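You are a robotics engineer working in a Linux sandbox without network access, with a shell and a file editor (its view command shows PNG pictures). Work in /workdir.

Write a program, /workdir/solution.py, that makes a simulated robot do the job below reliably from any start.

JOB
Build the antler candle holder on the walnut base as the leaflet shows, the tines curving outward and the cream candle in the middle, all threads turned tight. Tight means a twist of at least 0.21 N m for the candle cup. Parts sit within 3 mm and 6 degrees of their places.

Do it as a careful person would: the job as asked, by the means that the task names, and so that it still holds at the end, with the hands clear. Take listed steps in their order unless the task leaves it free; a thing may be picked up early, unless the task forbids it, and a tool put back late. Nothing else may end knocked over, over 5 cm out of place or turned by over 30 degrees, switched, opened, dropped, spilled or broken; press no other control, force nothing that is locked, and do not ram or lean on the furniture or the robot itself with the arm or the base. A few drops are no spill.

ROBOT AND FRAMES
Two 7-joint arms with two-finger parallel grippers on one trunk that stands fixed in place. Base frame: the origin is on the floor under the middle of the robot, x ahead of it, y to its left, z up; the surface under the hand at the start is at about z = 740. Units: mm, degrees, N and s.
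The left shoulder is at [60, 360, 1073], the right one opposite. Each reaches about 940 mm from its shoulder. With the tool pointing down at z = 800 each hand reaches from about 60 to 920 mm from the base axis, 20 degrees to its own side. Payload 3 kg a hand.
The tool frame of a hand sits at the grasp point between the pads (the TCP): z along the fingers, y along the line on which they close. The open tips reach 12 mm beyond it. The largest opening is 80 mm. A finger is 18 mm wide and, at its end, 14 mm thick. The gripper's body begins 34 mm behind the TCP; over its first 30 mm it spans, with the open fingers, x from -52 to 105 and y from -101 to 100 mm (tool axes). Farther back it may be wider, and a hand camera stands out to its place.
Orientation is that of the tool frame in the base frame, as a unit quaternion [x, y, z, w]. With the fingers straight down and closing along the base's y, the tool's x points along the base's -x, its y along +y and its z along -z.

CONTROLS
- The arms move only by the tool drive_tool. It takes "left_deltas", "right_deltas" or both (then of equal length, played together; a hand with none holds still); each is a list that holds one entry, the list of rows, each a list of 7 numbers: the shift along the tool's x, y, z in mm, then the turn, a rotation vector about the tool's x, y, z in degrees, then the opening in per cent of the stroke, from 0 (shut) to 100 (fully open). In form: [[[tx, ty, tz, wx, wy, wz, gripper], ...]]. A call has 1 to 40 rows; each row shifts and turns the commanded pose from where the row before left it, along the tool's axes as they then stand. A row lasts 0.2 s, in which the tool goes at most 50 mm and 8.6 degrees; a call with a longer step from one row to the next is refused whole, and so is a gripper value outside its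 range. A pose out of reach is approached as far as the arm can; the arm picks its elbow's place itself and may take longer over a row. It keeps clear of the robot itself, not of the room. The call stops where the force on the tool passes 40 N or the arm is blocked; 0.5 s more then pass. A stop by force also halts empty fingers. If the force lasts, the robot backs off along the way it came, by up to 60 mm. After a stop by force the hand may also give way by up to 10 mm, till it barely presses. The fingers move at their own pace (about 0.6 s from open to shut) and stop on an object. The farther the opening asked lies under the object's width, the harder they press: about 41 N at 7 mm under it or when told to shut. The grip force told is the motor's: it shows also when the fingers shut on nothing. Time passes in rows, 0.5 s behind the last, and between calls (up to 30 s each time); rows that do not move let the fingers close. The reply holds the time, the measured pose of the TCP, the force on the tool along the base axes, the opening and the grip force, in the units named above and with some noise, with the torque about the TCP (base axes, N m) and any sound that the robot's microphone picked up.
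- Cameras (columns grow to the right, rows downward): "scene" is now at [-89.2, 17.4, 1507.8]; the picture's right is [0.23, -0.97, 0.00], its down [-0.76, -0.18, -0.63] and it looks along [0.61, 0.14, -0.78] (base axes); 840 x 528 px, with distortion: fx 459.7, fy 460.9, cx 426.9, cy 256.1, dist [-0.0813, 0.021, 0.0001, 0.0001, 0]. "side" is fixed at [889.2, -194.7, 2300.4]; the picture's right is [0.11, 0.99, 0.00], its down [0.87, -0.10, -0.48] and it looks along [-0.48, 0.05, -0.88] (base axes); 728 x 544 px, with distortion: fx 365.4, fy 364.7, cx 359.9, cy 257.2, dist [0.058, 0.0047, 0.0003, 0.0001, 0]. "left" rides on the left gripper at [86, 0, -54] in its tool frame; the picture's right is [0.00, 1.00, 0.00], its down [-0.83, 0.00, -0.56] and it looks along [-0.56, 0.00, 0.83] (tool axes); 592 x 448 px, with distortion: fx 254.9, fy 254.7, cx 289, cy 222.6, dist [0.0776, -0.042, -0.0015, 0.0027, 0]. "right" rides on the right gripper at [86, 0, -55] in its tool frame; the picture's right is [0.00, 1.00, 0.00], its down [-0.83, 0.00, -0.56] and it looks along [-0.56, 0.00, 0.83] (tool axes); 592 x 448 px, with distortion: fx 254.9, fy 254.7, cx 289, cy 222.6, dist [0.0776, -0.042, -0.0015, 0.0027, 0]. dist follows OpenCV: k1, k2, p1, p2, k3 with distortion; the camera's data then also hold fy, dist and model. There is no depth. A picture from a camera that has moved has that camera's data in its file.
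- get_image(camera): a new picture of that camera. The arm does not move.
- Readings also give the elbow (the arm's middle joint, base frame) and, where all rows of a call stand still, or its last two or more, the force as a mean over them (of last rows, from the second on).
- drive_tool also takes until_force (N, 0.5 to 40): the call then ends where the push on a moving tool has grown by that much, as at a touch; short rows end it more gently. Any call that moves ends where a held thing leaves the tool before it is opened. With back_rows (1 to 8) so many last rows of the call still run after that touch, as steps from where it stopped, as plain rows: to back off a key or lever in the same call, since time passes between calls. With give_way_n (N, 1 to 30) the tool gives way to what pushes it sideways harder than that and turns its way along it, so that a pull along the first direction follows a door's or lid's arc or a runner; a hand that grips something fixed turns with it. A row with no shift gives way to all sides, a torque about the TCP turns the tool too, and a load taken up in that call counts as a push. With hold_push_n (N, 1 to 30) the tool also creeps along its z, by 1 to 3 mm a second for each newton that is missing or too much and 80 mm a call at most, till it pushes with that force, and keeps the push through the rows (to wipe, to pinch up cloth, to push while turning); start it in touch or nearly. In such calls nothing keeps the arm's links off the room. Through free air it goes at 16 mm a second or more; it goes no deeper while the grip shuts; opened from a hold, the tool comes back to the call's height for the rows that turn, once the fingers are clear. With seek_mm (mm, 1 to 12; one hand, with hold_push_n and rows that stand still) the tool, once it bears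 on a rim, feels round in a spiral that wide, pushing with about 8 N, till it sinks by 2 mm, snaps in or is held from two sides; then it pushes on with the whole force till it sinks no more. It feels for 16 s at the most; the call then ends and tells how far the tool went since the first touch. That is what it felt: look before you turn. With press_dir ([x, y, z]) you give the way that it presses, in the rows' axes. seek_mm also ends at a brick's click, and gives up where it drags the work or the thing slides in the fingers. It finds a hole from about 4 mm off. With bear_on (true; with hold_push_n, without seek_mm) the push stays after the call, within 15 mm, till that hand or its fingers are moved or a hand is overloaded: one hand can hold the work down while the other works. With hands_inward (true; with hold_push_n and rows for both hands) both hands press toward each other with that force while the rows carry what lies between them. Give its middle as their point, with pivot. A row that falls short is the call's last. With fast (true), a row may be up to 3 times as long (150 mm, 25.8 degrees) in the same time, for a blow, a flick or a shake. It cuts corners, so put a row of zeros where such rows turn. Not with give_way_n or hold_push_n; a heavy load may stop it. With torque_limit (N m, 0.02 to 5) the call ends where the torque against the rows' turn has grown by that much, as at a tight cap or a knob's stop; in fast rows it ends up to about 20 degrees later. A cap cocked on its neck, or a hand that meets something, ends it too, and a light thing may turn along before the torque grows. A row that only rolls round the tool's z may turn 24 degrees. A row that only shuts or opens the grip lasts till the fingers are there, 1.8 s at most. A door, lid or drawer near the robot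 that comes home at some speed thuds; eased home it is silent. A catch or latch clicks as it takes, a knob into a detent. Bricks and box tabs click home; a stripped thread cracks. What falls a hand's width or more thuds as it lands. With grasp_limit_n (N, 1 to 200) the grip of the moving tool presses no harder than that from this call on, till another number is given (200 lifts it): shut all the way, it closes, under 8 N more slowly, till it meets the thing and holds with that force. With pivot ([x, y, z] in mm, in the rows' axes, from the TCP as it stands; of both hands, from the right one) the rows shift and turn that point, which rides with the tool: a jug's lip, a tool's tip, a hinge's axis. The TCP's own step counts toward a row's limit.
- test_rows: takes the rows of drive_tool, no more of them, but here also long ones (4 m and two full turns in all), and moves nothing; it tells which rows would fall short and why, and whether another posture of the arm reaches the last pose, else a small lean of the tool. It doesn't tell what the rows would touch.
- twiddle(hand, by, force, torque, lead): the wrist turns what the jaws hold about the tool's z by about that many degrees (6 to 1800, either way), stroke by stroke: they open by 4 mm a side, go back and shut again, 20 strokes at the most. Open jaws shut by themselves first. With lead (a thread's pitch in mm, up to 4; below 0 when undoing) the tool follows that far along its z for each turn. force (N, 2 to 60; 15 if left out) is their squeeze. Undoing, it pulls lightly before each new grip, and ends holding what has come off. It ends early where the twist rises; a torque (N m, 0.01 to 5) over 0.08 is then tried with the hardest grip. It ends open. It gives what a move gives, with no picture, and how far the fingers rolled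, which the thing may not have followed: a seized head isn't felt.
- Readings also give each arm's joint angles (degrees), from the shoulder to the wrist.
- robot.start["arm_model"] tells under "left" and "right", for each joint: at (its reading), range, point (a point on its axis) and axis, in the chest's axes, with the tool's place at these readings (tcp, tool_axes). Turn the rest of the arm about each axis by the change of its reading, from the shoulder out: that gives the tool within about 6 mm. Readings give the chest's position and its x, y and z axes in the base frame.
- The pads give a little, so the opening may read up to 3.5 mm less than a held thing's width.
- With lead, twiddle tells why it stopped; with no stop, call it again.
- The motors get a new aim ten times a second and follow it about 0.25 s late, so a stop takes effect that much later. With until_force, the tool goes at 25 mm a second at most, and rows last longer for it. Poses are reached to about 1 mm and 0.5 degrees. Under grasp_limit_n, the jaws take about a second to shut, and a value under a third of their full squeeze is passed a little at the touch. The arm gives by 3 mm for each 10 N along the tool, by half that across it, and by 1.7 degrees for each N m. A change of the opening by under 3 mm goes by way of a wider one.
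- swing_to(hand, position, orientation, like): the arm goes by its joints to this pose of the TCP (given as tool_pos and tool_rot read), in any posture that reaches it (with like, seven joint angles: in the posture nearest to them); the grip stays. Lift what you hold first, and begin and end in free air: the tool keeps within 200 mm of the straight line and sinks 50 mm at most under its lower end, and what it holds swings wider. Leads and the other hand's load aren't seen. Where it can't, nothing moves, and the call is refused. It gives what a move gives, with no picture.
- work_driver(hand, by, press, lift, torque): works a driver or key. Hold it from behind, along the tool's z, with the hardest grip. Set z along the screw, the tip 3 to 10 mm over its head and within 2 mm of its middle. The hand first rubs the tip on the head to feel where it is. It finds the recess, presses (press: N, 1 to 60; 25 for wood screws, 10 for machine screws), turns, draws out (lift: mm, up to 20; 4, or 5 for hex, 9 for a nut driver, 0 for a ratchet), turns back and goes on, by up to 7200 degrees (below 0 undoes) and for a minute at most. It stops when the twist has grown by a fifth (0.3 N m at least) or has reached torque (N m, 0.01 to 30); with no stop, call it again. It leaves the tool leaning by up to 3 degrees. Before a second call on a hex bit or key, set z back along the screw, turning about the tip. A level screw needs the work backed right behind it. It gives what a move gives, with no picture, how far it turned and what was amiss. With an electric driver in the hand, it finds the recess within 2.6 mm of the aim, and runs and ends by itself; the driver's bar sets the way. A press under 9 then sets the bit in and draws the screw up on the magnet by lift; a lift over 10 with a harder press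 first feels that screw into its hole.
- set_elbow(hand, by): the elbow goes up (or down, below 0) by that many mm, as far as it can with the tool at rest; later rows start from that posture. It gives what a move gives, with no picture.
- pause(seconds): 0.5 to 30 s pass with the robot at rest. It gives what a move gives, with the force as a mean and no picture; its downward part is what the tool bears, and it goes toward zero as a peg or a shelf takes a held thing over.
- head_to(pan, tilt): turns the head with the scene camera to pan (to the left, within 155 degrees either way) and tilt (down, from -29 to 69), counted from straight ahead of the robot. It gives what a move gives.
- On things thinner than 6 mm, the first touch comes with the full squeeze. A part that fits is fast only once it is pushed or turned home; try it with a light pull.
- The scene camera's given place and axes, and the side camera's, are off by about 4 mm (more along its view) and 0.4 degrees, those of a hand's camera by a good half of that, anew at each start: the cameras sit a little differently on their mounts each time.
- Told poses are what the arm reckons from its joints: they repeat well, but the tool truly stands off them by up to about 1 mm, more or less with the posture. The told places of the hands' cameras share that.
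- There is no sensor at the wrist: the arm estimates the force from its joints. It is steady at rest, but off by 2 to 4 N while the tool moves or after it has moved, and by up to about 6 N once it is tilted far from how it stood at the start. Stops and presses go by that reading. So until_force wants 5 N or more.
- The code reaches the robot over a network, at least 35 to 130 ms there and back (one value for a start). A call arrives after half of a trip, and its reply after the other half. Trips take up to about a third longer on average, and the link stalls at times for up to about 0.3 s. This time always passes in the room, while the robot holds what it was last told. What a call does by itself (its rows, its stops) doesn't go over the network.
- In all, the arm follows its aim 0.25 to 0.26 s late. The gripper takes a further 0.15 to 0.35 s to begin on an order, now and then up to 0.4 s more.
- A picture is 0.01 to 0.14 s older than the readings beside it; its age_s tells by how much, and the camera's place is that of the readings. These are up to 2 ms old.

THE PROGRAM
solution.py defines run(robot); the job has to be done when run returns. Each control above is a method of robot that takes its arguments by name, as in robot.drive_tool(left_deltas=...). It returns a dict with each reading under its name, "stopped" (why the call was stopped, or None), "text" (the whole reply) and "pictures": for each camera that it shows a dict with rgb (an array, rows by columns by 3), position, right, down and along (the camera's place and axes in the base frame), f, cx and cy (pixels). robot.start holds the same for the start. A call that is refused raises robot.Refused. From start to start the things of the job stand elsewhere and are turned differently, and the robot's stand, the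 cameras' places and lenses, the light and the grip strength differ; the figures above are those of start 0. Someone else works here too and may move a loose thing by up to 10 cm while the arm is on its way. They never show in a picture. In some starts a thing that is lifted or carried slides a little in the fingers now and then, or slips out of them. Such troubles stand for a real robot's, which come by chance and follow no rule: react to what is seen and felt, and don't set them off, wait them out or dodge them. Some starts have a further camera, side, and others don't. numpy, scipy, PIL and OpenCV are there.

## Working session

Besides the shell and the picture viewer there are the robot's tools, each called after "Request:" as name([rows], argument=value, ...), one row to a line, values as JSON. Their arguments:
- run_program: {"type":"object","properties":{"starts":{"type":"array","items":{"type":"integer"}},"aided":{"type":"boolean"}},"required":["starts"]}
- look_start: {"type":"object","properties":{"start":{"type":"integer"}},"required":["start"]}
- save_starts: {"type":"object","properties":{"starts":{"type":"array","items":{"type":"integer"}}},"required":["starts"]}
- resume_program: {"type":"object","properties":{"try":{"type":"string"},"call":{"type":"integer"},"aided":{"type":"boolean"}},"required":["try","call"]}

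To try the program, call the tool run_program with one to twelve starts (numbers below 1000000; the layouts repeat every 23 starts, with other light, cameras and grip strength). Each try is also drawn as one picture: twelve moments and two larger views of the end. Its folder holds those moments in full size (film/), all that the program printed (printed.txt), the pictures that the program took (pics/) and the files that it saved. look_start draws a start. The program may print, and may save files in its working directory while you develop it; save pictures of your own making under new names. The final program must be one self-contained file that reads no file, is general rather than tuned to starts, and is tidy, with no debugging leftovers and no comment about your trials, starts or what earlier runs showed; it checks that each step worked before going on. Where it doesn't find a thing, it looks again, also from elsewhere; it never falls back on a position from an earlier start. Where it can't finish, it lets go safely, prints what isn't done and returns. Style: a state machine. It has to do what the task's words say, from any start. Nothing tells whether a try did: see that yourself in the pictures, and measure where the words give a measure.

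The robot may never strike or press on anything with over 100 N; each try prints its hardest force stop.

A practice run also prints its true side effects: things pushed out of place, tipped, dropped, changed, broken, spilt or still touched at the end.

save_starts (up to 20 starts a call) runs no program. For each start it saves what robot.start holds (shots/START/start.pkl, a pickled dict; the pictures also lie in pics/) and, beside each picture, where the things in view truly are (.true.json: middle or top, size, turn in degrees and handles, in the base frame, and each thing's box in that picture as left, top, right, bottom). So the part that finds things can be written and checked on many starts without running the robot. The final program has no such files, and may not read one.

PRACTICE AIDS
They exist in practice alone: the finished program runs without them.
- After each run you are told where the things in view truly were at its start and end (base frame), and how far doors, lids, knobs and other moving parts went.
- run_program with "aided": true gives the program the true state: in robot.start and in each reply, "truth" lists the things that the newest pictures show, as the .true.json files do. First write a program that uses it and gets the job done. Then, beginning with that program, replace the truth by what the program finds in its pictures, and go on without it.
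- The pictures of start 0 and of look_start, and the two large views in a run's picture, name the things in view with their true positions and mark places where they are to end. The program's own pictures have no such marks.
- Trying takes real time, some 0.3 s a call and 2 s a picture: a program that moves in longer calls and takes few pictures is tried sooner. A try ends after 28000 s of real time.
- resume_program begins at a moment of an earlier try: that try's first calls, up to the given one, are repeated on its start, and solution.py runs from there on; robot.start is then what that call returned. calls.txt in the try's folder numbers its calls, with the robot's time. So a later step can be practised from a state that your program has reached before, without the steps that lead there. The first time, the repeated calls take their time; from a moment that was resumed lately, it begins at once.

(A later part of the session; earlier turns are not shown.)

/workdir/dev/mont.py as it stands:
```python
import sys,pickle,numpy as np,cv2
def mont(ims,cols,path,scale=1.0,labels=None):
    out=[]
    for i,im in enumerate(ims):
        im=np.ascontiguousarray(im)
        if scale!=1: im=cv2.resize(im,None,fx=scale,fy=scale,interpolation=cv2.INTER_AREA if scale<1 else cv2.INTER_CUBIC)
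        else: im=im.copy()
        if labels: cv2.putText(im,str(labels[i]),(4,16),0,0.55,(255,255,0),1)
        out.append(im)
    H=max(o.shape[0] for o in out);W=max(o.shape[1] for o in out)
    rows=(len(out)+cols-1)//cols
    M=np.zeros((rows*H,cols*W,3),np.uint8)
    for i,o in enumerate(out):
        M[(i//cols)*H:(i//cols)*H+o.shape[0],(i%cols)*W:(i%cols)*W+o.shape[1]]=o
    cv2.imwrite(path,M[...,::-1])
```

```bash
cd /workdir/dev; head -c 29000 src/g_job.py
```

```text
# ----------------------------------------------------------------------------- the job

MOST_SETBACKS, MOST_SETBACKS_A_STEP = 30, 7
BASE_LEEWAY = (5, 5, 0.1, 0, 0, 4)
# Where to try for the hole, along the tool's x and y, when a part lands on its rim.
POKES = [(0, 0), (-1.7, 0), (1.7, 0), (0, 1.6), (0, -1.6), (-3.4, 0), (3.4, 0),
         (-1.8, 1.6), (-1.8, -1.6), (1.8, 1.6), (1.8, -1.6)]
THREAD_PITCH, THREAD_LENGTH = 1.25, 5.6
STROKE, LIGHT_GRIP = 216.0, 8.0
FULL_TWIST, PROOF_TWIST = 0.34, 0.24


class State(enum.Enum):
    WAKE = enum.auto()
    SURVEY = enum.auto()
    CHOOSE = enum.auto()
    SEEK = enum.auto()
    DRAG = enum.auto()
    PICK = enum.auto()
    SET_DOWN = enum.auto()
    HAND_OVER = enum.auto()
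    MOUNT = enum.auto()
    SCREW = enum.auto()
    CHECK = enum.auto()
    RECOVER = enum.auto()
    FINISH = enum.auto()
    END = enum.auto()


DETOURS = {State.MOUNT: 0, State.HAND_OVER: 5, State.SET_DOWN: 20, State.DRAG: 20}


class Job:
    """The state machine. Each state is the method of its name, which returns the next state."""

    def __init__(self, robot):
        self.robot = robot
        self.left, self.right = Arm(robot, "left"), Arm(robot, "right")
        self.world = World()
        self.seats = leaflet_steps()
        self.arm = self.grasp = self.purpose = None
        self.failed_grasps = []
        self.setbacks = []

    def run(self):
        state = State.WAKE
        while state is not State.END:
            try:
                state = getattr(self, state.name.lower())()
            except (Setback, self.robot.Refused) as trouble:
                print(f"{state.name}: {trouble}")
                self.setbacks.append(len(self.seats))
                state = State.END if state is State.FINISH else State.RECOVER

    # ------------------------------------------------------------------------- moving

    def other(self, arm):
        return self.right if arm is self.left else self.left

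    def parking(self, arm):
        if arm is self.left:
            return shift((440, self.world.edge - 170, TABLE + 260)) @ DOWN
        return shift((390, -520, TABLE + 280)) @ DOWN

    def obstacles(self, arm, without=None, other_pose=None):
        """What an arm has to avoid, with the other hand where it is or at a given pose."""
        other = self.other(arm)
        hand = apply(other.pose if other_pose is None else other_pose, hand_cloud(round(other.width)))
        return Obstacles(arm, np.vstack([self.world.cloud(without), hand]),
                         self.world.back, self.world.edge + WALL_GAP)

    def alone(self, arm, without=None):
        """What an arm has to avoid once the other one is parked."""
        return self.obstacles(arm, without, self.parking(self.other(arm)))

    def travel(self, arm, goal, opening=None):
        """Takes an arm to a pose. Empty jaws are narrowed before the way, or widened after it."""
        if opening is not None and opening < arm.opening:
            arm.jaws(opening)
        obstacles, way = self.obstacles(arm), inv(arm.aim) @ goal
        if not (norm(origin(way)) < 90 and norm(turn_of(way)) < 20 and obstacles.straight_is_free(arm.aim, goal, 5)):
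            out, into, joints = obstacles.route(goal)
            if not np.allclose(out, arm.aim):
                arm.go(out)
            arm.swing(into, joints)
        if norm(origin(arm.aim) - origin(goal)) + angle(arm.aim[:3, 0], goal[:3, 0]) > 3:
            arm.go(goal)
        if opening is not None and opening > arm.opening:
            arm.jaws(opening)

    def park(self, arm):
        if norm(origin(arm.pose) - origin(self.parking(arm))) > 15:
            self.travel(arm, self.parking(arm))

    # ------------------------------------------------------------------------- looking

    def sweep(self):
        """Takes both cameras over the table and returns each arm's snapshots."""
        edge = self.world.edge
        tour = [(overhead(430, edge - 410), overhead(430, edge - 830)),
                (overhead(680, edge - 410), overhead(680, edge - 830)),
                (overhead(680, edge - 170), overhead(680, edge - 620)),
                (overhead(780, edge - 45, -90), overhead(430, edge - 620)),
                (overhead(520, edge - 45, -90),)]
        snapshots = {self.left: [], self.right: []}
        for stop in tour:
            goals = dict(zip(snapshots, stop))
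            for arm, goal in goals.items():
                while arm.strain(goal) > 6 and goal[0, 3] > 400:
                    goal[0, 3] -= 10
            if stop is tour[0] and self.world.standing:
                for arm in (self.right, self.left):
                    self.travel(arm, goals[arm], OPEN)
            else:
                go_together({arm: [goal] for arm, goal in goals.items()})
            for arm in goals:
                snapshots[arm].append(arm.snapshot())
        return snapshots

    def take_in(self, views):
        """Brings what is known of the table up to date with views of all of it."""
        self.world.forget_moved(views)
        self.world.find_missing(views)
        self.world.map_clutter(views)

    def look_for(self, kind, point, arm):
        """Looks at a place from one side after another till a part of this kind is found."""
        before, views = self.world.missing(kind), []
        self.park(self.other(arm))
        obstacles = self.obstacles(arm)
        poses = [facing(point, distance, yaw, lean) for distance in (210, 270)
                 for yaw in range(0, 360, 30) for lean in (15, -10)]
        while len(views) < 3 and self.world.missing(kind) == before:
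            def novelty(pose):
                return sum(max(0, 120 - norm(origin(pose @ CAMERA_MOUNT - view.pose))) for view in views) / 10

            pose, _ = cheapest([(norm(origin(pose) - point) / 30 + norm(turn_of(inv(arm.pose) @ pose)) / 40
                                 + novelty(pose), pose) for pose in poses],
                               lambda pose: obstacles.cost([(pose, OPEN)]))
            if pose is None:
                return
            self.travel(arm, pose, OPEN)
            views.append(arm.look())
            self.world.find_missing(views, kinds=[kind], near=point)

    def find_base(self, view, pivot, extra=()):
        """Measures the base afresh; it may have turned about the point last worked at."""
        base, trials = self.world.base, []
        for yaw in (0, 4, -4, 8, -8, 13, -13, 19, -19):
            trial = base.moved(about(pivot, turn(yaw * Z)))
            others = ([t for t in self.world.standing if t is not base] + list(extra)
                      + [part.moved(trial.pose) for part in self.world.built])
            trials.append((fit(trial, [view], BASE_LEEWAY, others, reach=10.0), trial))
            if trials[-1][0] > 0.6:
                break
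        agreement, trial = max(trials, key=lambda pair: pair[0])
        if agreement < 0.42:
            raise Setback("the base is not where it was")
        base.pose = shift((TABLE - trial.pose[2, 3]) * Z) @ trial.pose

    def gauge(self, arm, view):
        """Sees whether the held part has slid in the fingers, and by how much."""
        expected = arm.held.moved(view.tool)
        slides = [expected.moved(shift(slide * Z)) for slide in (0, -6, 6, -12)]
        agreement, part = best_fit(slides, [view], (1, 1, 3, 0.5, 0.5, 0), frame=view.tool, reach=7.0)
        if agreement > 0.4 and norm(part.heart - expected.heart) > 3:
            arm.held = part.moved(inv(view.tool))

    # ------------------------------------------------------------------------- choosing

    def best_mounting(self, held, opening):
        """The best pose of the left tool for putting a held part in the next seat, and its cost."""
        seat, obstacles = self.seats[0], self.alone(self.left)
        return cheapest(mounting_poses(seat, self.world.base, held),
                        lambda pose: obstacles.cost(mounting_stations(seat, held, pose, opening)))

    def best_of(self, ways):
        """The best (arm, purpose, grasp) and its cost, of ways given as (arm, purpose, grasps)."""
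        obstacles = functools.cache(self.alone)

        def cost(option):
            arm, purpose, grasp = option
            if arm.strain(grasp.pose) == np.inf or (total := grasp.flaw) == np.inf:
                return np.inf
            total += obstacles(arm, grasp.thing).cost(grasp.stations)
            total += 8 * sum(np.allclose(grasp.pose, pose, atol=(0.3, 0.3, 0.3, 8)) for pose in self.failed_grasps)
            if total < np.inf and purpose is State.MOUNT and grasp.thing.kind is TINE:
                total += self.best_mounting(Thing(TINE, inv(grasp.hold)), grasp.opening)[1]
            return total

        return cheapest([(own + DETOURS[purpose], (arm, purpose, grasp))
                         for arm, purpose, grasps in ways for own, grasp in grasps], cost)

    def arms_near(self, thing):
        return [arm for arm in (self.left, self.right) if norm(thing.heart - arm.shoulder) < 980]

    def relays(self, things, grasps):
        return [(arm, State.SET_DOWN, grasps(thing)) for thing in things for arm in self.arms_near(thing)]

    def free_slides(self, thing):
        """The shortest ways to slide a thing toward the robot, clear of the leaflets' front."""
        tree = cKDTree(self.world.cloud(thing))
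        front = min((leaflet.kind.corners[:, 0].min() for leaflet in self.world.leaflets), default=np.inf)
        length = max(40.0, origin(thing.pose)[0] - (front - 35))
        slides = [(side * Y - share * length * X,) for share in (1, 0.7, 0.4) for side in (0, 25, -25)]
        return [offsets for offsets in slides
                if tree.query(thing.cloud[::5] + along(offsets)[:, None])[0].min() > 5][:2]

    def ways_to(self, things):
        """Yields the ways to get one of these things on its way: the simple ones, then last resorts."""
        ways = [(self.left, State.MOUNT, list(mounting_grasps(thing))) for thing in things]
        ways += [(self.right, State.HAND_OVER, offering_grasps(thing)) for thing in things]
        yield ways + self.relays(things, plain_grasps), DETOURS[State.SET_DOWN] + 14
        yield ways + self.relays(things, plain_grasps) + self.relays(things, cramped_grasps), np.inf
        yield [(arm, State.DRAG, drags(thing, offsets)) for thing in things if thing.kind is PAN
               for arm in self.arms_near(thing) for offsets in self.free_slides(thing)], np.inf
        for thing in things:
            neighbours = [other for other in self.world.standing if other.kind in GRIP_HEIGHTS
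                          and other not in things and norm(other.heart - thing.heart) < 230]
            for other in sorted(neighbours, key=lambda other: norm(other.heart - thing.heart) - 2 * other.heart[2]):
                yield self.relays([other], plain_grasps) + self.relays([other], cramped_grasps), np.inf

    def best_place(self, arm):
        """The grasp with which to leave the held part on the table, so that it can go on from there."""
        held = arm.held
        taker, next_grasps = ((self.right, offering_grasps) if held.kind is TINE
                              else (self.left, mounting_grasps))
        for share in (1, 0.5):
            tilts = [tine_lying(share), tine_lying(-share)] if held.kind is TINE else [UPRIGHT]
            rests = [rest for tilt in tilts for rest in laid(held.kind, tilt, range(0, 360, 30))
                     if (rest.pose @ inv(held.pose))[2, 2] < -0.4]
            if rests:
                break
        handy = np.array([450, self.world.edge - 540, TABLE])
        own, takers = self.alone(arm), self.alone(taker)
        spots = [(0.02 * norm(spot - handy) + 0.15 * max(0, 90 - room), spot)
                 for spot, room in self.world.free_spots(55 if held.kind is TINE else 45)]
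        options = [(cost + norm(turn_of(inv(arm.load.pose) @ rest.pose)) / 60,
                    Grasp(rest.moved(shift(spot * (1, 1, 0))), inv(held.pose), arm.width))
                   for cost, spot in sorted(spots, key=lambda pair: pair[0])[:200:8] for rest in rests]

        def cost(grasp):
            total = own.cost(grasp.stations)
            if total < np.inf:
                total += min(30, cheapest(next_grasps(grasp.thing), lambda take: takers.cost(take.stations), 3)[1])
            return total

        return cheapest(options, cost, 12)[0]

    def best_meeting(self):
        """Where the right hand holds its tine out, and the grasp with which the left one takes it."""
        takes = [(cost + self.best_mounting(Thing(TINE, inv(grasp.hold)), grasp.opening)[1], grasp)
                 for cost, grasp in tine_takes(self.right.held)]
        offers = [shift(place) @ turn(yaw * Z) @ turn(-tilt * Y) @ DOWN
                  for place in box((480, 560, 640), (-120, -40, 40), TABLE + np.array([130, 190, 250]))
                  for yaw in (90, 65, 45) for tilt in (60, 45)]
        tine, rights = self.right.held.pose, self.alone(self.right)

        def cost(option):
            offer, take = option
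            total = rights.cost([(offer, 40), (offer @ shift(-70 * Z), 40)])
            if total < np.inf:
                stations = [(offer @ tine @ take.hold @ shift(-back * Z), take.opening) for back in (0, 25, LOOK_BACK)]
                total += self.obstacles(self.left, other_pose=offer).cost(stations)
            return total

        return cheapest([(own + 0.01 * norm(origin(offer) - origin(self.right.pose)) + self.right.strain(offer)
                          + self.left.strain(offer @ tine @ take.hold), (offer, take))
                         for offer in offers for own, take in takes], cost, 20)[0]

    # ------------------------------------------------------------------------- the states

    def wake(self):
        """Finds the table's limits, calibrates the cameras and takes the first look round."""
        first = self.left.snapshot()
        self.left.calibrate([first])
        self.world.chart([self.left.develop(first)])
        views = []
        for arm, snapshots in self.sweep().items():
            arm.calibrate(snapshots)
            views += [arm.develop(snapshot) for snapshot in snapshots]
        self.world.chart(views)
        self.take_in(views)
        return State.CHOOSE

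    def survey(self):
        """Looks over the whole table again."""
        self.take_in([arm.develop(snapshot) for arm, snapshots in self.sweep().items() for snapshot in snapshots])
        return State.CHOOSE

    def choose(self):
        """Decides which part is taken next, by which arm and how."""
        if not self.seats:
            return State.FINISH
        for ways, most in self.ways_to(self.world.of_kind(self.seats[0].kind)):
            choice, cost = self.best_of(ways)
            if cost < most:
                self.arm, self.purpose, self.grasp = choice
                return State.DRAG if self.purpose is State.DRAG else State.PICK
        return State.SEEK

    def seek(self):
        raise Setback(f"no {self.seats[0].kind.name} is to be had")

    def reach_for(self, grasp):
        """Looks at the chosen part from close by and feels the fingers down to it."""
        arm, thing = self.arm, grasp.thing
        self.failed_grasps.append(grasp.pose)
        self.park(self.other(arm))
        self.travel(arm, shift(grasp.back) @ grasp.pose, max(grasp.opening, 30.0))
        if locate(thing, [arm.look()], FLAT_LEEWAY, self.world.besides(thing)) < 0.45:
            self.world.standing.remove(thing)
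            raise Setback(f"the {thing.kind.name} is not where it was")
        arm.opening = grasp.opening
        arm.go(shift(0.8 * grasp.back) @ grasp.pose)
        if arm.feel(origin(grasp.pose) - origin(arm.pose), force=9.0, pace=5.0) > 4:
            raise Setback(f"the fingers met something on the way to the {thing.kind.name}")

    def drag(self):
        """Pulls a pan that can't be gripped where it is out into the open."""
        arm, drag = self.arm, self.grasp
        self.reach_for(drag)
        self.world.standing.remove(drag.thing)
        arm.feel(drag.offsets[-1], force=10.0, pace=5.0)
        arm.go(shift(drag.back) @ arm.aim)
        self.look_for(drag.thing.kind, drag.thing.heart + drag.offsets[-1], arm)
        return State.CHOOSE

    def pick(self):
        """Grips the chosen part and lifts it."""
        arm, grasp = self.arm, self.grasp
        self.reach_for(grasp)
        arm.grip(grasp.squared(arm.pose), grasp.width)
        self.world.standing.remove(grasp.thing)
        lift = [shift((CANDLE_DEPTH + 4) * Z) @ arm.aim] if grasp.thing.sunk > -np.inf else []
        arm.go(*lift, shift(grasp.back) @ arm.aim)
        self.failed_grasps.pop()
        return self.purpose

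    def set_down(self):
        """Leaves the held part on a free place of the table."""
        arm = self.left if self.left.held else self.right
        kind, grasp = arm.held.kind, self.best_place(arm)
        if grasp is None:
            raise Setback(f"there is no free place for the {kind.name}")
        self.park(self.other(arm))
        self.travel(arm, shift(25 * Z) @ grasp.pose)
        if arm.feel(-28 * Z, force=6.0, pace=5.0) > 20:
            raise Setback(f"something is in the way of the {kind.name}")
        arm.let_go(min(OPEN, grasp.opening))
        arm.go(shift(grasp.back) @ arm.aim)
        self.look_for(kind, grasp.thing.heart, arm)
        return State.CHOOSE

    def hand_over(self):
        """The right hand holds its tine up and the left one takes it by the tip."""
        left, right = self.left, self.right
        meeting = self.best_meeting()
        if meeting is None:
            raise Setback("the hands have no room to meet")
        offer, take = meeting
        self.travel(right, offer)
        tine = right.load
        hand = [apply(right.pose, piece) for piece in hand_pieces(right.width)]
        obstacles, views = self.obstacles(left), []
        ready = tine.pose @ take.hold @ shift(-LOOK_BACK * Z)
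        aside, _ = cheapest([(0.1 * abs(abs(spin) - 90) + 5 * pose[:3, 0] @ -offer[:3, 2], pose)
                             for spin in (90, -90, 60, -60) for pose in [ready @ turn(spin * Z)]],
                            lambda pose: obstacles.cost([(pose, OPEN)]))
        for pose in ([] if aside is None else [aside]) + [ready]:
            self.travel(left, pose, OPEN)
            view = left.look()
            view.open = view.open_past(hand)
            views.insert(0, view)
        slips = [shift(slide * X) for slide in (0, 7, -7)] + [turn(pivot * Y) for pivot in (10, -10)]
        agreement, tine = best_fit([right.held.moved(right.pose @ slip) for slip in slips], views,
                                   (3, 3, 3, 0.2, 3, 2), frame=right.pose, reach=8.0, slack=0.4)
        if agreement < 0.4:
            raise Setback("the tine has shifted in the right hand")
        goal = tine.pose @ take.hold
        left.jaws(take.opening)
        left.settle(goal @ shift(-40 * Z))
        if left.feel(origin(goal) - origin(left.pose), force=9.0, pace=5.0) > 3:
            raise Setback("the left hand met something on the way to the tine")
        left.grip(tine, take.width)
        right.let_go(40)
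        right.go(right.aim @ shift(-70 * Z))
        return State.MOUNT

    def mount(self):
        """Lines the held part up with its seat and feels it in."""
        arm, seat = self.left, self.seats[0]
        self.park(self.right)
        opening = min(OPEN, arm.width + 14)
        goal, _ = self.best_mounting(arm.held, opening)
        if goal is None:
            raise Setback(f"the seat of the {seat.kind.name} is out of reach")
        place = inv(self.world.base.pose) @ goal @ arm.held.pose
        self.travel(arm, shift((seat.depth + 25) * Z) @ goal)
        view = arm.look()
        self.gauge(arm, view)
        self.find_base(view, self.world.base.heart, [arm.load])
        goal = self.world.base.pose @ place @ inv(arm.held.pose)
        stop = THREAD_LENGTH if seat.kind is CUP else drop_height(seat, arm.held)
        for poke in POKES:
            aside = goal[:3, :2] @ poke * (1, 1, 0)
            arm.settle(shift((seat.depth + 4) * Z + aside) @ goal)
            arm.feel((stop - seat.depth - 7) * Z, force=8.0, pace=3.0)
            entered = seat.depth - (arm.pose - goal)[2, 3]
            if entered > np.clip(0.6 * (seat.depth - stop), 3, 10):
                break
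            arm.go(shift((max(0, entered) + 4) * Z) @ arm.aim)
        else:
            raise Setback(f"the {seat.kind.name} does not find its seat")
        if seat.kind is CUP:
            return State.SCREW
        if seat.kind is not CROWN:
            arm.feel((goal - arm.pose)[2, 3] * Z - 6 * Z, force=18.0, pace=3.0)
            if (arm.pose - goal)[2, 3] > 3:
                raise Setback(f"the {seat.kind.name} does not go home")
        arm.let_go(opening)
        return State.CHECK

    def screw(self):
        """Runs the cup down with a light grip, which slips at the bottom, and then tightens it."""
        arm = self.left
        opening = arm.width + 11
        arm.let_go(opening)
        first = arm.roll_range.mean() - STROKE / 2
        arm.roll_by(first - arm.roll)
        for stroke in range(1, 14):
            arm.jaws(0.0, grasp_limit_n=LIGHT_GRIP)
            if abs(arm.width - CUP.width) > 4:
                raise Setback("the cup is not on its stud")
            arm.roll_by(STROKE, lead=THREAD_PITCH)
            arm.jaws(opening)
            if stroke * STROKE < 360 * THREAD_LENGTH / THREAD_PITCH + 90:
                arm.roll_by(-STROKE)
                continue
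            arm.roll_by(-STROKE / 2)
            arm.tighten(FULL_TWIST)
            if arm.tighten(PROOF_TWIST):
                return State.CHECK
            arm.roll_by(first - arm.roll, lead=3 * THREAD_PITCH)
        raise Setback("the cup does not come tight")

    def check(self):
        """Backs off and sees that the part is in its seat."""
        arm, seat = self.left, self.seats[0]
        arm.go(arm.aim @ shift(-45 * Z))
        view = arm.look()
        part = Thing(seat.kind, seat.pose, seat.depth if seat.kind in (RED, CREAM) else 0.0)
        self.world.built.append(part)
        self.seats.pop(0)
        self.find_base(view, origin(self.world.base.pose @ seat.pose))
        return State.CHOOSE

    def recover(self):
        """Gets the hands clear and empty after a setback, or gives up after too many."""
        if len(self.setbacks) > MOST_SETBACKS or self.setbacks.count(len(self.seats)) > MOST_SETBACKS_A_STEP:
            return State.FINISH
        for arm in (self.left, self.right):
            if self.obstacles(arm).gap(arm.pose, arm.width, carrying=True) < 15:
                arm.go(shift(45 * Z) @ arm.aim)
        return State.SET_DOWN if self.left.held or self.right.held else State.SURVEY

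    def finish(self):
        """Takes the hands clear and tells what is not done."""
        if self.seats:
            print("Not done:", ", ".join(seat.kind.name for seat in self.seats))
        self.park(self.right)
        self.park(self.left)
        return State.END


def run(robot):
    Job(robot).run()
```

```bash
cd /workdir/dev; tail -c +29001 src/g_job.py; ls; ls src
```

```text
ba.py
cfg.json
chk.py
chk2.py
core.py
core0.py
e1.py
e2.py
e3.py
e4.py
e5.py
e6.py
ed.py
geo.py
lg.sh
m1.py
m2.py
m3.py
m4.py
m5.py
m6.py
m7.py
m8.py
m9.py
mk.sh
mont.py
replay.py
src
t_far.py
t_full.py
t_survey.py
t_swing.py
tap.py
tr.py
why.py
xlib.py
a_head.py
b_shapes.py
c_vision.py
d_arm.py
e_world.py
f_plan.py
g_job.py
```

```bash
cd /workdir/dev; sed -n 268,290p src/c_vision.py; sed -n 1,85p src/d_arm.py; cat tap.py t_full.py; cat cfg.json
```

```text
        spots = hearts[labels == label]
        centre = spots[np.argmin(norm(spots - spots.mean(0), axis=1))]
        near = best_views(centre, views, others)
        if len(spots) < 3 or not near:
            continue
        masks = [view.open_to(centre, others) for view in near]
        offsets = spots - centre
        if len(spots) > 400:
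            offsets = np.unique(np.round(offsets / 6), axis=0) * 6
        guesses = []
        for rest in rests:
            thing = rest.moved(shift(centre * (1, 1, 0)))
            scores, _ = likeness(thing, near[:3], masks, offsets)
            guesses.append((scores.max(), thing.moved(shift(offsets[scores.argmax()]))))
        guesses.sort(key=lambda guess: -guess[0])
        for score, thing in guesses[:8 if kind is TINE else 2]:
            if score > max(0.2, 0.6 * guesses[0][0]):
                edges = fit(thing, near, leeway, others)
                found.append(((edges + likeness(thing, near, masks)[0][0]) / 2, thing))
    return sorted(found, key=lambda find: -find[0])


# ----------------------------------------------------------------------------- the arms

OPEN = 80.0
UPPER_ARM, FOREARM, FOREARM_KINK = 326.6, 392.8, 12.1
WRIST_BACK, WRIST_ASIDE = 207.0, 88.0
LONGEST_STRETCH, ELBOW_ROOM = 715.0, 190.0
LIMB_RADII = np.array([48, 50, 50, 52, 55, 60, 50, 70])
# Boxes round the hand in the tool frame. A finger's are counted from its pad.
BODY_BOXES = np.array([[(-21, -88, -70), (21, 88, -34)], [(-16, -100, -70), (16, 100, -41)],
                       [(-32, -102, -105), (32, 102, -70)], [(-52, -18, -82), (-21, 18, -46)],
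                       [(70, -14, -83), (95, 14, -46)], [(95, -14, -83), (109, 14, -60)],
                       [(21, -8, -95), (70, 8, -62)], [(0, -75, -150), (75, 75, -105)],
                       [(-45, -45, -160), (45, 45, -105)]], float)
FINGER_BOXES = np.array([[(-9, 0, -7), (9, 14, 8.5)], [(-4, 0, 8.5), (4, 14, 12)],
                         [(-9, 8, -15), (9, 21, -7)], [(-10, 12, -34), (10, 26.5, -15)]], float)


class Setback(Exception):
    """A step did not go as planned."""


def hand_boxes(opening):
    finger = FINGER_BOXES + opening / 2 * Y
    return np.vstack([finger, np.sort(finger * (1, -1, 1), 1), BODY_BOXES])


@functools.cache
def hand_corners(opening):
    return np.vstack([box(*corners.T) for corners in hand_boxes(opening)])


def gap_to(boxes, pose, points, most=20.0):
    """The distance from boxes that ride on a pose to the nearest of the points, up to most."""
    own = apply(inv(pose), points)
    own = own[own[:, 2] < boxes[:, 1, 2].max() + most]
    own = own[((own > boxes[:, 0].min(0) - most) & (own < boxes[:, 1].max(0) + most)).all(1)]
    for low, high in boxes:
        near = own[own[:, 2] < high[2] + most]
        most = norm(near - near.clip(low, high), axis=1).min(initial=most)
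    return most


@functools.cache
def hand_cloud(opening):
    return np.vstack([skin(box(*corners.T), 8.0) for corners in hand_boxes(opening)])


def table_tone(views):
    """The colour of the table: the greenest one that is common in these views."""
    places = grid(np.arange(300, 800, 8.0), np.arange(-300, 500, 8.0), TABLE)
    tones = np.vstack([view.read(view.tone, pixels)[view.read(view.open, pixels) > 0, :2]
                       for view in views for pixels in [view.project(places)]])
    tone = np.median(tones[tones[:, 0] <= np.percentile(tones[:, 0], 30)], 0)
    for _ in range(5):
        tone = np.median(tones[norm(tones - tone, axis=1) < 0.08], 0)
    return tone


def drive(rows, **options):
    """Plays rows, given for each arm, together; returns why the robot stopped early, if it did."""
    length = max(map(len, rows.values()))
    rows = {arm: own + [arm.row()] * (length - len(own)) for arm, own in rows.items()}
    for first in range(0, length, 40):
        deltas = {arm.name + "_deltas": [own[first:first + 40]] for arm, own in rows.items()}
        reading = next(iter(rows)).robot.drive_tool(**deltas, **options)
        for arm in rows:
            arm.reading = reading
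        if reading["stopped"]:
            return reading["stopped"]
    return None


def go_together(paths):
    """Takes each arm through its list of poses in free air."""
    stopped = drive({arm: arm.rows_through(path) for arm, path in paths.items()})
    arrived = [arm.note_arrival(path[-1]) for arm, path in paths.items()]
    for arm in paths:
        arm.check_hold()
    if stopped or not all(arrived):
        raise Setback(stopped or "an arm fell short of its goal")


class Arm:

# ===== development wrapper
import pickle,time,traceback,os
np.set_printoptions(suppress=True,precision=1,linewidth=200)
def log(*a):
    with open('log.txt','a') as f: print(*a,file=f)
class Tap:
    def __init__(s,robot): s._r=robot;s.start=robot.start;s.Refused=robot.Refused;s.n=0;s.rec=[];s.truth=None;s.t=0;s.last=robot.start
    def __getattr__(s,name):
        if name.startswith('_'): raise AttributeError(name)
        def call(**k):
            r=getattr(s._r,name)(**k);s.n+=1;s.rec.append((name,k,{a:b for a,b in r.items() if a!='pictures'}))
            if name=='get_image': s.truth=r.get('truth');log(s.n,'pic',k['camera']);return r
            s.t=r['t'];s.last=r
            extra=[l[:110] for l in r['text'].split('\n') if not l.startswith(('left_','right_','left joints','right joints','chest','head','t:','stops so'))]
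            for h in('left','right'):
                if h+'_deltas' in k or k.get('hand')==h or (name=='pause' and h=='left'):
                    log(s.n,h[0],name[:3],len(k.get(h+'_deltas',[[]])[0]),*['%s=%s'%(a[:9],b) for a,b in k.items() if 'deltas' not in a],'t',r['t'],'p',np.array(r[h+'_tool_pos']),'F',np.round(r[h+'_contact_force']).astype(int),'Tz',r[h+'_torque'][2],'w',r[h+'_gripper_width'],round(r[h+'_gripper_force']),'q',*np.round(r[h+'_joint angles']).astype(int),'ey',round(r[h+'_elbow'][1]),*extra)
            return r
        return call

import json,sys
KN={k.name:k for k in KIT}
def pack(t): return t and (t.kind.name,t.pose,t.sunk)
def unpack(t): return t and Thing(KN[t[0]],t[1],t[2])
def snap(j,state):
    w=dict(j.world.__dict__);w['standing']=[pack(t) for t in w['standing']];w['built']=[pack(t) for t in w['built']]
    w['leaflets']=[(t.kind.corners[:,0].min(),j.world.back,(t.kind.corners[:,1].min(),t.kind.corners[:,1].max())) for t in w['leaflets']];w['places']=w['places'] if w['places'] is None else w['places'][[0,-1],[0,-1]]
    return dict(w=w,n=len(j.seats),state=state,arms=[(a.mount,a.table_tone,a.camera_offsets[:],pack(a.held),a.held_width,a.opening,a.aim) for a in(j.left,j.right)])
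def unsnap(j,S):
    w=j.world;w.__dict__.update(S['w']);w.standing=[unpack(t) for t in w.standing];w.built=[unpack(t) for t in w.built];w.leaflets=[leaflet(*l) for l in w.leaflets]
    a,b=w.places;w.places=grid(np.arange(a[0],b[0]+1,CELL),np.arange(a[1],b[1]+1,CELL),TABLE)
    j.seats=j.seats[len(j.seats)-S['n']:]
    for a,x in zip((j.left,j.right),S['arms']): a.mount,a.table_tone,a.camera_offsets,h,a.held_width,a.opening,a.aim=x;a.held=unpack(h)
def spy(name):
    f=globals()[name]
    def g(thing,*a,**k):
        p=thing.pose.copy();h=thing.heart;r=f(thing,*a,**k)
        if sys._getframe(1).f_code.co_name not in('search','locate','best_fit'): log('   ',name,thing.kind.name,'%.2f'%r,'at',thing.heart,'moved',thing.heart-h,'turn',turn_of(thing.pose@inv(p)))
        return r
    globals()[name]=g
spy('fit');spy('locate')
_bf=best_fit
def best_fit(G,*a,**k):
    p=G[0].pose.copy();h=G[0].heart;r,t=_bf(G,*a,**k);log('    best',t.kind.name,'#%d %.2f'%(G.index(t),r),'moved',t.heart-h,'turn',turn_of(t.pose@inv(p)));return r,t
class Quit(BaseException):pass
def run(robot):
    cfg=json.load(open('/workdir/dev/cfg.json'));S=None
    if 'arm_model' not in robot.start or robot.start['t']>0:
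        st,rec=pickle.load(open(cfg['from']+'/rec.pkl','rb'));S=pickle.load(open(cfg['from']+'/snaps.pkl','rb'))[cfg['call']]
    robot=Tap(robot)
    if S: robot.start=robot.last={**st,**[r for n,k,r in rec[:cfg['call']] if n!='get_image'][-1]};robot.n=cfg['call'];robot.rec=rec[:cfg['call']]
    j=Job(robot);snaps={};t00=time.time()
    if cfg.get('only'): j.seats=[s for i,s in enumerate(j.seats) if i in cfg['only']]
    if S: unsnap(j,S);j.wake=lambda:State[S['state']]
    def wrap_state(name):
        f=getattr(j,name)
        def g():
            log('==',name,'left',len(j.seats),j.seats[0].kind.name if j.seats else '','call',robot.n,'real %.0f'%(time.time()-t00))
            if name in('choose','mount','hand_over','screw','finish','seek','recover','set_down','inspect'): snaps[robot.n]=snap(j,name.upper())
            if name=='recover' and len(j.setbacks)>=cfg.get('most',99) or os.path.exists('/workdir/dev/STOP'): raise Quit
            try: nx=f()
            except Exception as e: log('!!',repr(e));print('call',robot.n,end=' ');raise
            if name=='choose' and nx.name in('PICK','DRAG'):
                g=j.grasp;log('    chose',g.thing.kind.name,g.thing.heart,j.arm.name,j.purpose.name,'lean %.0f open %.0f'%(angle(g.pose[:3,2],-Z),g.opening))
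            return nx
        setattr(j,name,g)
    for s in State:
        if s is not State.END: wrap_state(s.name.lower())
    try: j.run()
    except Quit: print('quit, left',len(j.seats))
    except Exception: print(traceback.format_exc()[-900:])
    print('real %.0f'%(time.time()-t00))
    pickle.dump((robot.start if not S else st,robot.rec),open('rec.pkl','wb'));pickle.dump(snaps,open('snaps.pkl','wb'))
{"only":[10,11,12,13],"most":4}
```

```bash
cd /workdir/dev; cat m6.py chk2.py why.py tr.py lg.sh ed.py; sed -n 1,25p m4.py; nproc; ls /workdir /workdir/runs 2>/dev/null | head -70 | tr '\n' ' '
```

```text
# dry planning of a whole job on the saved worlds, with a robot that only keeps its poses
from m4 import *
import core
class Dry:
    class Refused(Exception):pass
    def __init__(s,st): s.start=st;s.r=dict(st,stopped=None);s.t=0
    def drive_tool(s,**k):
        s.r=dict(s.r);n=0
        for h in('left','right'):
            if h+'_deltas' in k:
                P=shift(s.r[h+'_tool_pos']);P[:3,:3]=Rotation.from_quat(s.r[h+'_tool_rot']).as_matrix();n=len(k[h+'_deltas'][0])
                for r in k[h+'_deltas'][0]:
                    assert norm(r[:3])<=50 and (norm(r[3:6])<=8.6 or norm(r[3:5])<1e-6),r
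                    P=P@shift(r[:3])@turn(r[3:6])
                s.r[h+'_tool_pos']=origin(P);s.r[h+'_tool_rot']=Rotation.from_matrix(P[:3,:3]).as_quat();s.r[h+'_gripper_width']=r[6]*.8 or s.w[h]
        for h in('left','right'):
            if h+'_deltas' in k and n>1:
                a=getattr(j,h);a.reading=s.r;q=a.joints_for(a.pose,0,True);s.r[h+'_joint angles']=q
                if h=='left':s.ey=max(getattr(s,'ey',0),a.forward(q)[1][1]-j.world.edge+546)
        s.t+=n*.2+.6;return s.r
    def swing_to(s,hand,position,orientation,like):
        s.t+=.7+abs(np.subtract(like,s.r[hand+'_joint angles'])).max()/40
        s.r=dict(s.r,**{hand+'_tool_pos':position,hand+'_tool_rot':orientation,hand+'_joint angles':like});return s.r
class FakeView:
    open=None
    def open_past(s,p):pass
core.locate=lambda *a,**k:1;core.fit=lambda *a,**k:1
Arm.look=lambda s:FakeView();Job.gauge=Job.find_base=lambda *a:1
def scr(s): s.left.let_go(40);return State.CHECK
Job.screw=scr
_bp=Job.best_place
def bp(s,a): g=_bp(s,a);s.lastp=g and g.thing;return g
Job.best_place=bp
def lf(s,k,p,a): s.world.standing.append(s.grasp.thing.moved(shift(s.grasp.offsets[-1])) if s.purpose is State.DRAG else s.lastp)
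Job.look_for=lf
for s in map(int,sys.argv[1:]):
    R=Dry(start(s));j=Job(R);j.world=w=loadw(s);R.w={};o=[];t0=time.time();st=State.CHOOSE;T={}
    while st is not State.END:
        try:
            t1=time.time();nx=getattr(j,st.name.lower())();T[st.name[:4]]=T.get(st.name[:4],0)+time.time()-t1
            if nx in(State.PICK,State.DRAG):
                g=j.grasp;R.w={'left':12,j.arm.name:g.width};lean=angle(g.pose[:3,2],-Z);gp=j.alone(j.arm,g.thing).gap(g.pose,g.opening)
                if j.purpose in(State.SET_DOWN,State.DRAG):o.append('%s%s:%s%s%s%s'%('DRAG'*(nx is State.DRAG)+'CLEAR'*(g.thing.kind is not j.seats[0].kind),g.thing.kind.name[:3],j.arm.name[0],'%.0f'%lean if lean>2 else '','o%.0f'%(g.opening-g.width) if g.play==7 else '','g%.0f'%gp if gp<6 else ''))
                if len(o)>14: break
            if nx is State.SEEK: o.append('NO %s %s'%(j.seats[0].kind.name,[t.heart[:2].round().tolist() for t in w.of_kind(j.seats[0].kind)]));j.seats.pop(0);nx=State.CHOOSE
            st=nx
        except Setback as e: o.append('FAIL %s %s %s'%(st.name,j.seats[0].kind.name,e));break
    print(s,'ey %.0f sim %.0f cpu %.0f'%(R.ey,R.t,time.time()-t0),{k:round(v) for k,v in T.items() if v>8},*o,flush=True)
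import os;os.environ['OMP_NUM_THREADS']=os.environ['OPENBLAS_NUM_THREADS']='1'
from replay import *
from chk import plan_view
def views_of(s):
    F=sorted(glob.glob(f'/workdir/runs/01[01]_start{s}/rec.pkl'))
    if not F: return survey_views(s)
    R=Replay(os.path.dirname(F[0]));P=[(f,loadpic(f)) for f in R.pics[1:]]
    return [v for h in('left','right') for v in prep([p for f,p in P if h in f],s,h)]
if __name__=='__main__':
  for s in map(int,sys.argv[1:]):
    V=views_of(s);w=World();t0=time.time();w.chart(V);w.find_missing(V);w.map_clutter(V)
    T=truth(s);bad=[]
    for t in w.standing:
        ctr=apply(t.pose,(t.kind.corners.min(0)+t.kind.corners.max(0))/2);d=min([norm(ctr-x['centre']) for x in T if x['name'].endswith(t.kind.name.split()[-1])]+[999])
        if (d>6 and t.kind not in(CUP,RACK)) or t.conf<.7: bad.append('%s c%.2f e%.0f %s'%(t.kind.name,t.conf,d,t.heart.round()))
    print(s,'%.0fs'%(time.time()-t0),w.edge,bad,'MISSING',[k.name for k in KIT if w.missing(k)],flush=True)
    cv2.imwrite('v/plan%02d.png'%(s%23),plan_view(w,V)[...,::-1])
    w.leaflets=[(t.kind.corners[:,0].min(),w.back,(t.kind.corners[:,1].min(),t.kind.corners[:,1].max())) for t in w.leaflets]
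    w.standing=[(t.kind.name,t.pose,t.sunk) for t in w.standing];pickle.dump(w.__dict__,open('/workdir/v/world%02d.pkl'%s,'wb'))
from m4 import *
class R0:
    def __init__(s,st):s.start=st
def why(ob,p,op):
    c=apply(p,hand_corners(round(op)));st,b,r,L=ob.arm.posture(p)
    own=apply(inv(p),ob.points);D=np.array([norm(own-own.clip(l,h),axis=1) for l,h in hand_boxes(op)]);i,k=np.unravel_index(D.argmin(),D.shape)
    return 'st %.0f bend %.0f roll %.0f | z %.1f body %.0f wall %.0f limbwall %.0f limb %.0f box%d %.0f %s'%(st,b,r,c[:,2].min()-740,c[-72:,2].min()-740,(ob.walls-c[:,:2]).min(),((ob.walls-L[:,:2]).min(1)-LIMB_RADII).min(),(ob.tree.query(L)[0]-LIMB_RADII).min(),i,D.min(),ob.points[k].round())
def job(s):
    j=Job(R0(start(s)));j.world=loadw(s);return j
# offline access to a recorded try
import os;os.environ['OMP_NUM_THREADS']=os.environ['OPENBLAS_NUM_THREADS']='1'
from core import *
import core
_s=open('/workdir/dev/t_full.py').read();exec(_s[:_s.index('def spy')])
class R0:
    class Refused(Exception):pass
    def __init__(s,st):s.start=st
class Try:
    def __init__(s,name):
        s.f=sorted(glob.glob('/workdir/runs/'+name))[-1];s.start,s.rec=pickle.load(open(s.f+'/rec.pkl','rb'));s.snaps=pickle.load(open(s.f+'/snaps.pkl','rb'))
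        P=sorted([f for f in glob.glob(s.f+'/pics/*.png') if '/000_' not in f],key=lambda f:int(os.path.basename(f).split('_')[0]))
        N=[i+1 for i,r in enumerate(s.rec) if r[0]=='get_image'];s.pics=dict(zip(N[::-1],P[::-1]))
    def reading(s,n): return {**s.start,**([{}]+[r for a,k,r in s.rec[:n] if a!='get_image'])[-1]}
    def job(s,n):
        j=Job(R0(s.reading(n)));K=[k for k in s.snaps if k<=n];unsnap(j,pickle.loads(pickle.dumps(s.snaps[max(K) if K else min(s.snaps)])));return j
    def view(s,n,j=None):
        j=j or s.job(n-1);h=s.rec[n-1][1]['camera'];a=getattr(j,h);r0=a.reading;a.reading=s.reading(n);j.robot.get_image=lambda camera:{'pictures':{h:loadpic(s.pics[n])}};v=a.look();a.reading=r0;return v
    def truth(s,n,name=''): return [t for t in s.rec[n-1][2].get('truth',[]) if name in t['name']]
    def next_pic(s,n): return min(k for k in s.pics if k>n)
#!/bin/bash
# lg.sh folder [from] [to] : short log, without plain moves
f=$(ls -d /workdir/runs/$1* | tail -1); awk -v a=${2:-0} -v b=${3:-99999} '{if($1+0>0)n=$1+0; if(n>=a&&n<=b)print}' $f/log.txt | sed 's/ q .* ey [0-9-]*//; s/stopped in row/STOP/; s/the force on the tool/force/; s/; the commanded.*//; s/ dri / /; s/ Tz [-0-9.]*//; s/  */ /g; s/\[ /[/g' | cut -c1-150 | if [ -z "$4" ]; then grep -E '^(==|!!| )|=|STOP|reach|sound' | grep -v '== choose\|== pick\|== check\|grasp_lim=8\|seconds='; else cat; fi
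import glob
def sub(f,a,b):
    f=glob.glob('/workdir/dev/src/'+f+'*')[0] if len(f)==1 else f
    s=open(f).read();assert s.count(a)==1,(f,a,s.count(a));open(f,'w').write(s.replace(a,b))
def span(f,a,z,b):
    """replace from the text a up to (not including) the text z"""
    f=glob.glob('/workdir/dev/src/'+f+'*')[0] if len(f)==1 else f
    s=open(f).read();assert s.count(a)==1,(f,a,s.count(a));i=s.index(a);j=s.index(z,i+1) if z else len(s);open(f,'w').write(s[:i]+b+s[j:])
from chk2 import *
KN={k.name:k for k in KIT}
def loadw(s):
    w=World();w.__dict__.update(pickle.load(open('/workdir/v/world%02d.pkl'%s,'rb')));w.standing=[Thing(KN[n],p,u) for n,p,u in w.standing];w.leaflets=[leaflet(*l) for l in w.leaflets];return w
if __name__=='__main__':
  R={}
  for s in range(22):
    V=views_of(s);w=loadw(s)
    if s==17: w.standing.append(Thing(BASE,shift((597,196,740))@turn(6*Z)))
    if s==12: w.standing.append(Thing(CUP,shift((913,364,740))))
    if s==0: w.standing.append(Thing(RED,shift((923,380,740))))
    for t in w.standing:
        for v in best_views(t.heart,V,w.besides(t)):
            m=cv2.erode((v.open-v.open_past(t.pieces)),np.ones((9,9),np.uint8))&v.open_to(t.heart,w.besides(t))
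            if m.sum()>8:
                q=np.percentile(v.tone[m>0],[15,50,85],axis=0);R.setdefault(t.kind.name,[]).append(q)
                if t is w.standing[-1] and s in(0,12,17): print(s,t.kind.name,q.T.ravel())
    if s in(0,12,17):
        t=w.standing[-1];near=best_views(t.heart,V,w.besides(t));print(fit(t,near,FLAT_LEEWAY,w.things),likeness(t,near,[v.open_to(t.heart,w.besides(t)) for v in near]))
    for v in V:
        G=w.places[w.green&~w.footprint(w.things,40)&(w.places[...,1]>w.edge-780)&(w.places[...,1]<w.edge-10)&(w.places[...,0]<800)];px=v.project(G);R.setdefault('table',[]).append(np.percentile(v.read(v.tone,px)[v.read(v.open,px)>0],[2,50,96],axis=0))
  for k,q in R.items():
    q=np.array(q);print(k,'a lo',np.percentile(q[:,0,0],[2,50]),'med',np.percentile(q[:,1,0],[0,50,100]),'hi',np.percentile(q[:,2,0],[50,98]),'| b lo',np.percentile(q[:,0,1],[2,50]),'med',np.percentile(q[:,1,1],[0,50,100]),'hi',np.percentile(q[:,2,1],[50,98]),'L',np.percentile(q[:,1,2],[2,50,98]))
2
/workdir: dev pics runs shots solution.py start0 v  /workdir/runs: 003_start0 004_start0 005_start0 006_start0 006_start20 006_start21 006_start4 006_start7 006_start8 007_start0 007_start23 007_start3 007_start46 008_start46 009_start46 010_start1 010_start2 010_start3 010_start5 011_start10 011_start11 011_start12 011_start13 011_start14 011_start15 011_start16 011_start17 011_start18 011_start19 011_start6 011_start9 012_start2 012_start22 013_start10 013_start3 014_start13 014_start18 014_start2 014_start3 015_start3 
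```

View /workdir/start0/pics/000_scene.png

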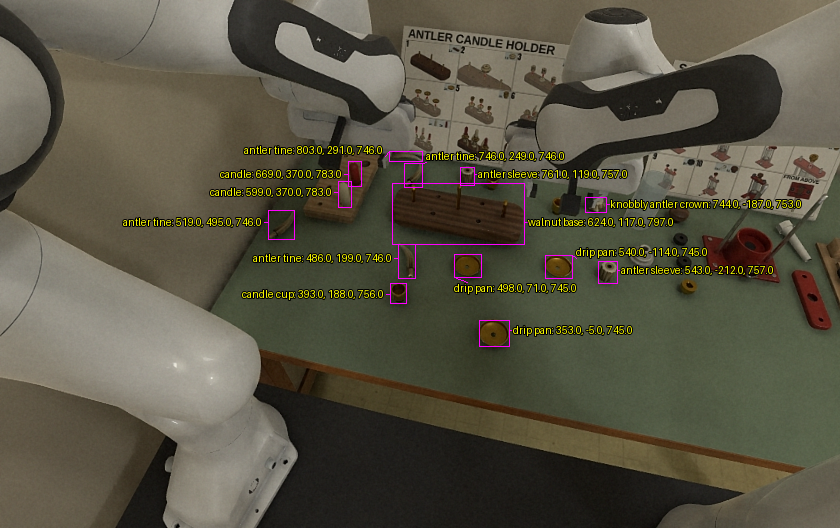

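```bash
cd /workdir/dev; cat core.py replay.py; sed -n 1,40p chk.py; ls ../v | tr '\n' ' '
```

```text
# loads the program's sources for offline work
import sys,glob,pickle,json,time;sys.path.insert(0,'/workdir/dev')
for _f in sorted(glob.glob('/workdir/dev/src/*.py')): exec(compile(open(_f).read(),_f,'exec'))
from geo import loadpic,start,truth,gain
from mont import mont
np.set_printoptions(suppress=True,precision=2,linewidth=170)
def table_tone0(views):
    t=np.vstack([v.read(v.tone,px)[v.read(v.open,px)>0] for v in views for px in [v.project(grid(np.arange(300,820,8.),np.arange(-300,500,8.),TABLE))]])[:,:2]
    m=np.median(t[t[:,0]<np.percentile(t[:,0],30)],0)
    for i in range(5): m=np.median(t[norm(t-m,axis=1)<.08],0)
    return m
def prep(pics,s,h,widths=None,calpics=None):
    d=start(s);v0=View(d['pictures'][h]);bias=origin(v0.pose@inv(CAMERA_MOUNT))-d[h+'_tool_pos']
    V=[View(p) for p in pics];C=[View(p) for p in calpics] if calpics else V[:8]
    e=mount_error(C,80);m=table_tone0(C)
    for i,v in enumerate(V):
        v.tool=shift(-bias)@v.pose@inv(CAMERA_MOUNT);v.pose=v.tool@shift(e)@CAMERA_MOUNT
        v.open=v.open_past([apply(v.tool,p) for p in hand_pieces(widths[i] if widths else 80)]);v.tone[...,:2]-=m
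    return V
def survey_views(s,run='006'):
    S=pickle.load(open(f'/workdir/runs/{run}_start{s}/survey.pkl','rb'))
    return [v for h in('left','right') for v in prep([p for a,p,r in S if a==h],s,h)]
def zoom(v,things,c=None,half=45,N=320,edges=True,others=(),g=1.7):
    c=things[0].heart if c is None else np.array(c,float);px=v.project(c);r=half*v.lens[0,0]/apply(inv(v.pose),c)[2];k=N/2/r
    M=np.array([[-k,0,N/2+k*px[0]],[0,-k,N/2+k*px[1]]]);im=gain(cv2.warpAffine(v.rgb*(.6+.4*v.open[...,None]),M,(N,N),flags=cv2.INTER_CUBIC),g)
    for t in things:
        P,n,o,cl,_=find_edges(t,v,v.open_to(t.heart,[x for x in others if x is not t]),2.)
        for p,nn,oo,c_ in zip(v.project(P),n,o,cl):
            q=M@np.r_[p,1];e=M@np.r_[p+nn*oo,1]
            if edges: cv2.line(im,tuple(q.round().astype(int)),tuple(e.round().astype(int)),(255,0,255),1)
            cv2.circle(im,tuple(q.round().astype(int)),1,(0,255,255) if c_>.6 else (60,60,255),-1)
    return im
from core import *
import os
class Replay:
    """Plays back the replies of a recorded try."""
    class Refused(Exception): pass
    def __init__(s,folder):
        s.f=folder;s.start,s.rec=pickle.load(open(folder+'/rec.pkl','rb'));s.n=0
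        s.pics=sorted([f for f in glob.glob(folder+'/pics/*.png') if '/000_' not in f],key=lambda f:int(os.path.basename(f).split('_')[0]));s.k=0
    def __getattr__(s,name):
        if name.startswith('_'): raise AttributeError(name)
        def call(**k):
            nm,k0,r=s.rec[s.n];s.n+=1;assert nm==name,(s.n,nm,name)
            if name=='get_image': r=dict(r,pictures={k['camera']:loadpic(s.pics[s.k])});s.k+=1
            return r
        return call
from core import *
import core
NM={'sleeve':'sleeve','red candle':'candle','cream candle':'candle','cup':'cup','pan':'pan','crown':'crown','base':'base','tine':'tine','rack':'rack'}
_search=core.search
def srch(*a):
    F=_search(*a)
    for c,t in F:t.conf=c
    if a[0][0].kind is TINE and len(a[0])>60: print('   odd',[(round(float(c),2),t.dbg,*t.heart.round().astype(int).tolist()) for c,t in F[:2]])
    return F
core.search=srch
def plan_view(w,V,k=.5):
    G=w.places;W=np.array([v.read(v.open,v.project(G))/(1+norm((G-origin(v.pose))[...,:2],axis=-1)) for v in V]);C=np.array([v.read(v.rgb,v.project(G)) for v in V]);im=gain(np.take_along_axis(C,W.argmax(0)[None,...,None],0)[0],1.4)
    P=w.clutter[np.argsort(w.clutter[:,2])];c=((P-G[0,0])[:,:2]/CELL).round().astype(int);col=cv2.applyColorMap(((P[:,2:]-740)*.9).astype(np.uint8),cv2.COLORMAP_JET)[:,0,::-1]
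    for d in((0,0),(0,1),(1,0),(1,1)): im[c[:,0]-d[0],c[:,1]-d[1]]=col
    f=w.footprint(w.things,0);im[f&~ndimage.binary_erosion(f)]=(0,255,255);return im[::-1,::-1]
def report(w,s):
    T=truth(s%23);o=[]
    for t in w.standing:
        ctr=apply(t.pose,(t.kind.corners.min(0)+t.kind.corners.max(0))/2);d=min([norm(ctr-x['centre']) for x in T if x['name'].endswith(NM[t.kind.name])]+[999])
        o.append('%s%.0f%s'%(t.kind.name[:3],100*getattr(t,'conf',0),'e%.0f'%d if d<30 else '?'))
    print(s,'edge',w.edge,w.back,*o,'MISSING',[k.name for k in KIT if w.missing(k)])
if __name__=='__main__':
  ims=[];zs=[]
  for s in map(int,sys.argv[1:]):
    V=survey_views(s);w=World();t0=time.time();w.chart(V);w.find_missing(V);t1=time.time();n=len(w.standing);w.find_missing(V,odd_rests,sure=.45);t2=time.time();w.map_clutter(V);print('%.0f %.0f %.0f s'%(t1-t0,t2-t1,time.time()-t2),len(w.cloud()),end=' ');report(w,s);ims.append(plan_view(w,V))
    for x in truth(s):
        if x['name'].endswith('tine') and min(norm(t.heart-x['centre']) for t in w.standing[:n])>20:
            zs+=[zoom(v,w.standing[n:],x['centre'],70,240) for v in best_views(np.array(x['centre']),V,[])]
  pickle.dump((ims,zs),open('/tmp/ims%s.pkl'%sys.argv[1],'wb'))
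a.png b.png list.txt plan00.png plan01.png plan02.png plan03.png plan04.png plan05.png plan06.png plan07.png plan08.png plan09.png plan10.png plan11.png plan12.png plan13.png plan14.png plan15.png plan16.png plan17.png plan18.png plan19.png plan20.png plan21.png sc0.png sc12.png sc18.png sc6.png si0.png si12.png world00.pkl world01.pkl world02.pkl world03.pkl world04.pkl world05.pkl world06.pkl world07.pkl world08.pkl world09.pkl world10.pkl world11.pkl world12.pkl world13.pkl world14.pkl world15.pkl world16.pkl world17.pkl world18.pkl world19.pkl world20.pkl world21.pkl 
```

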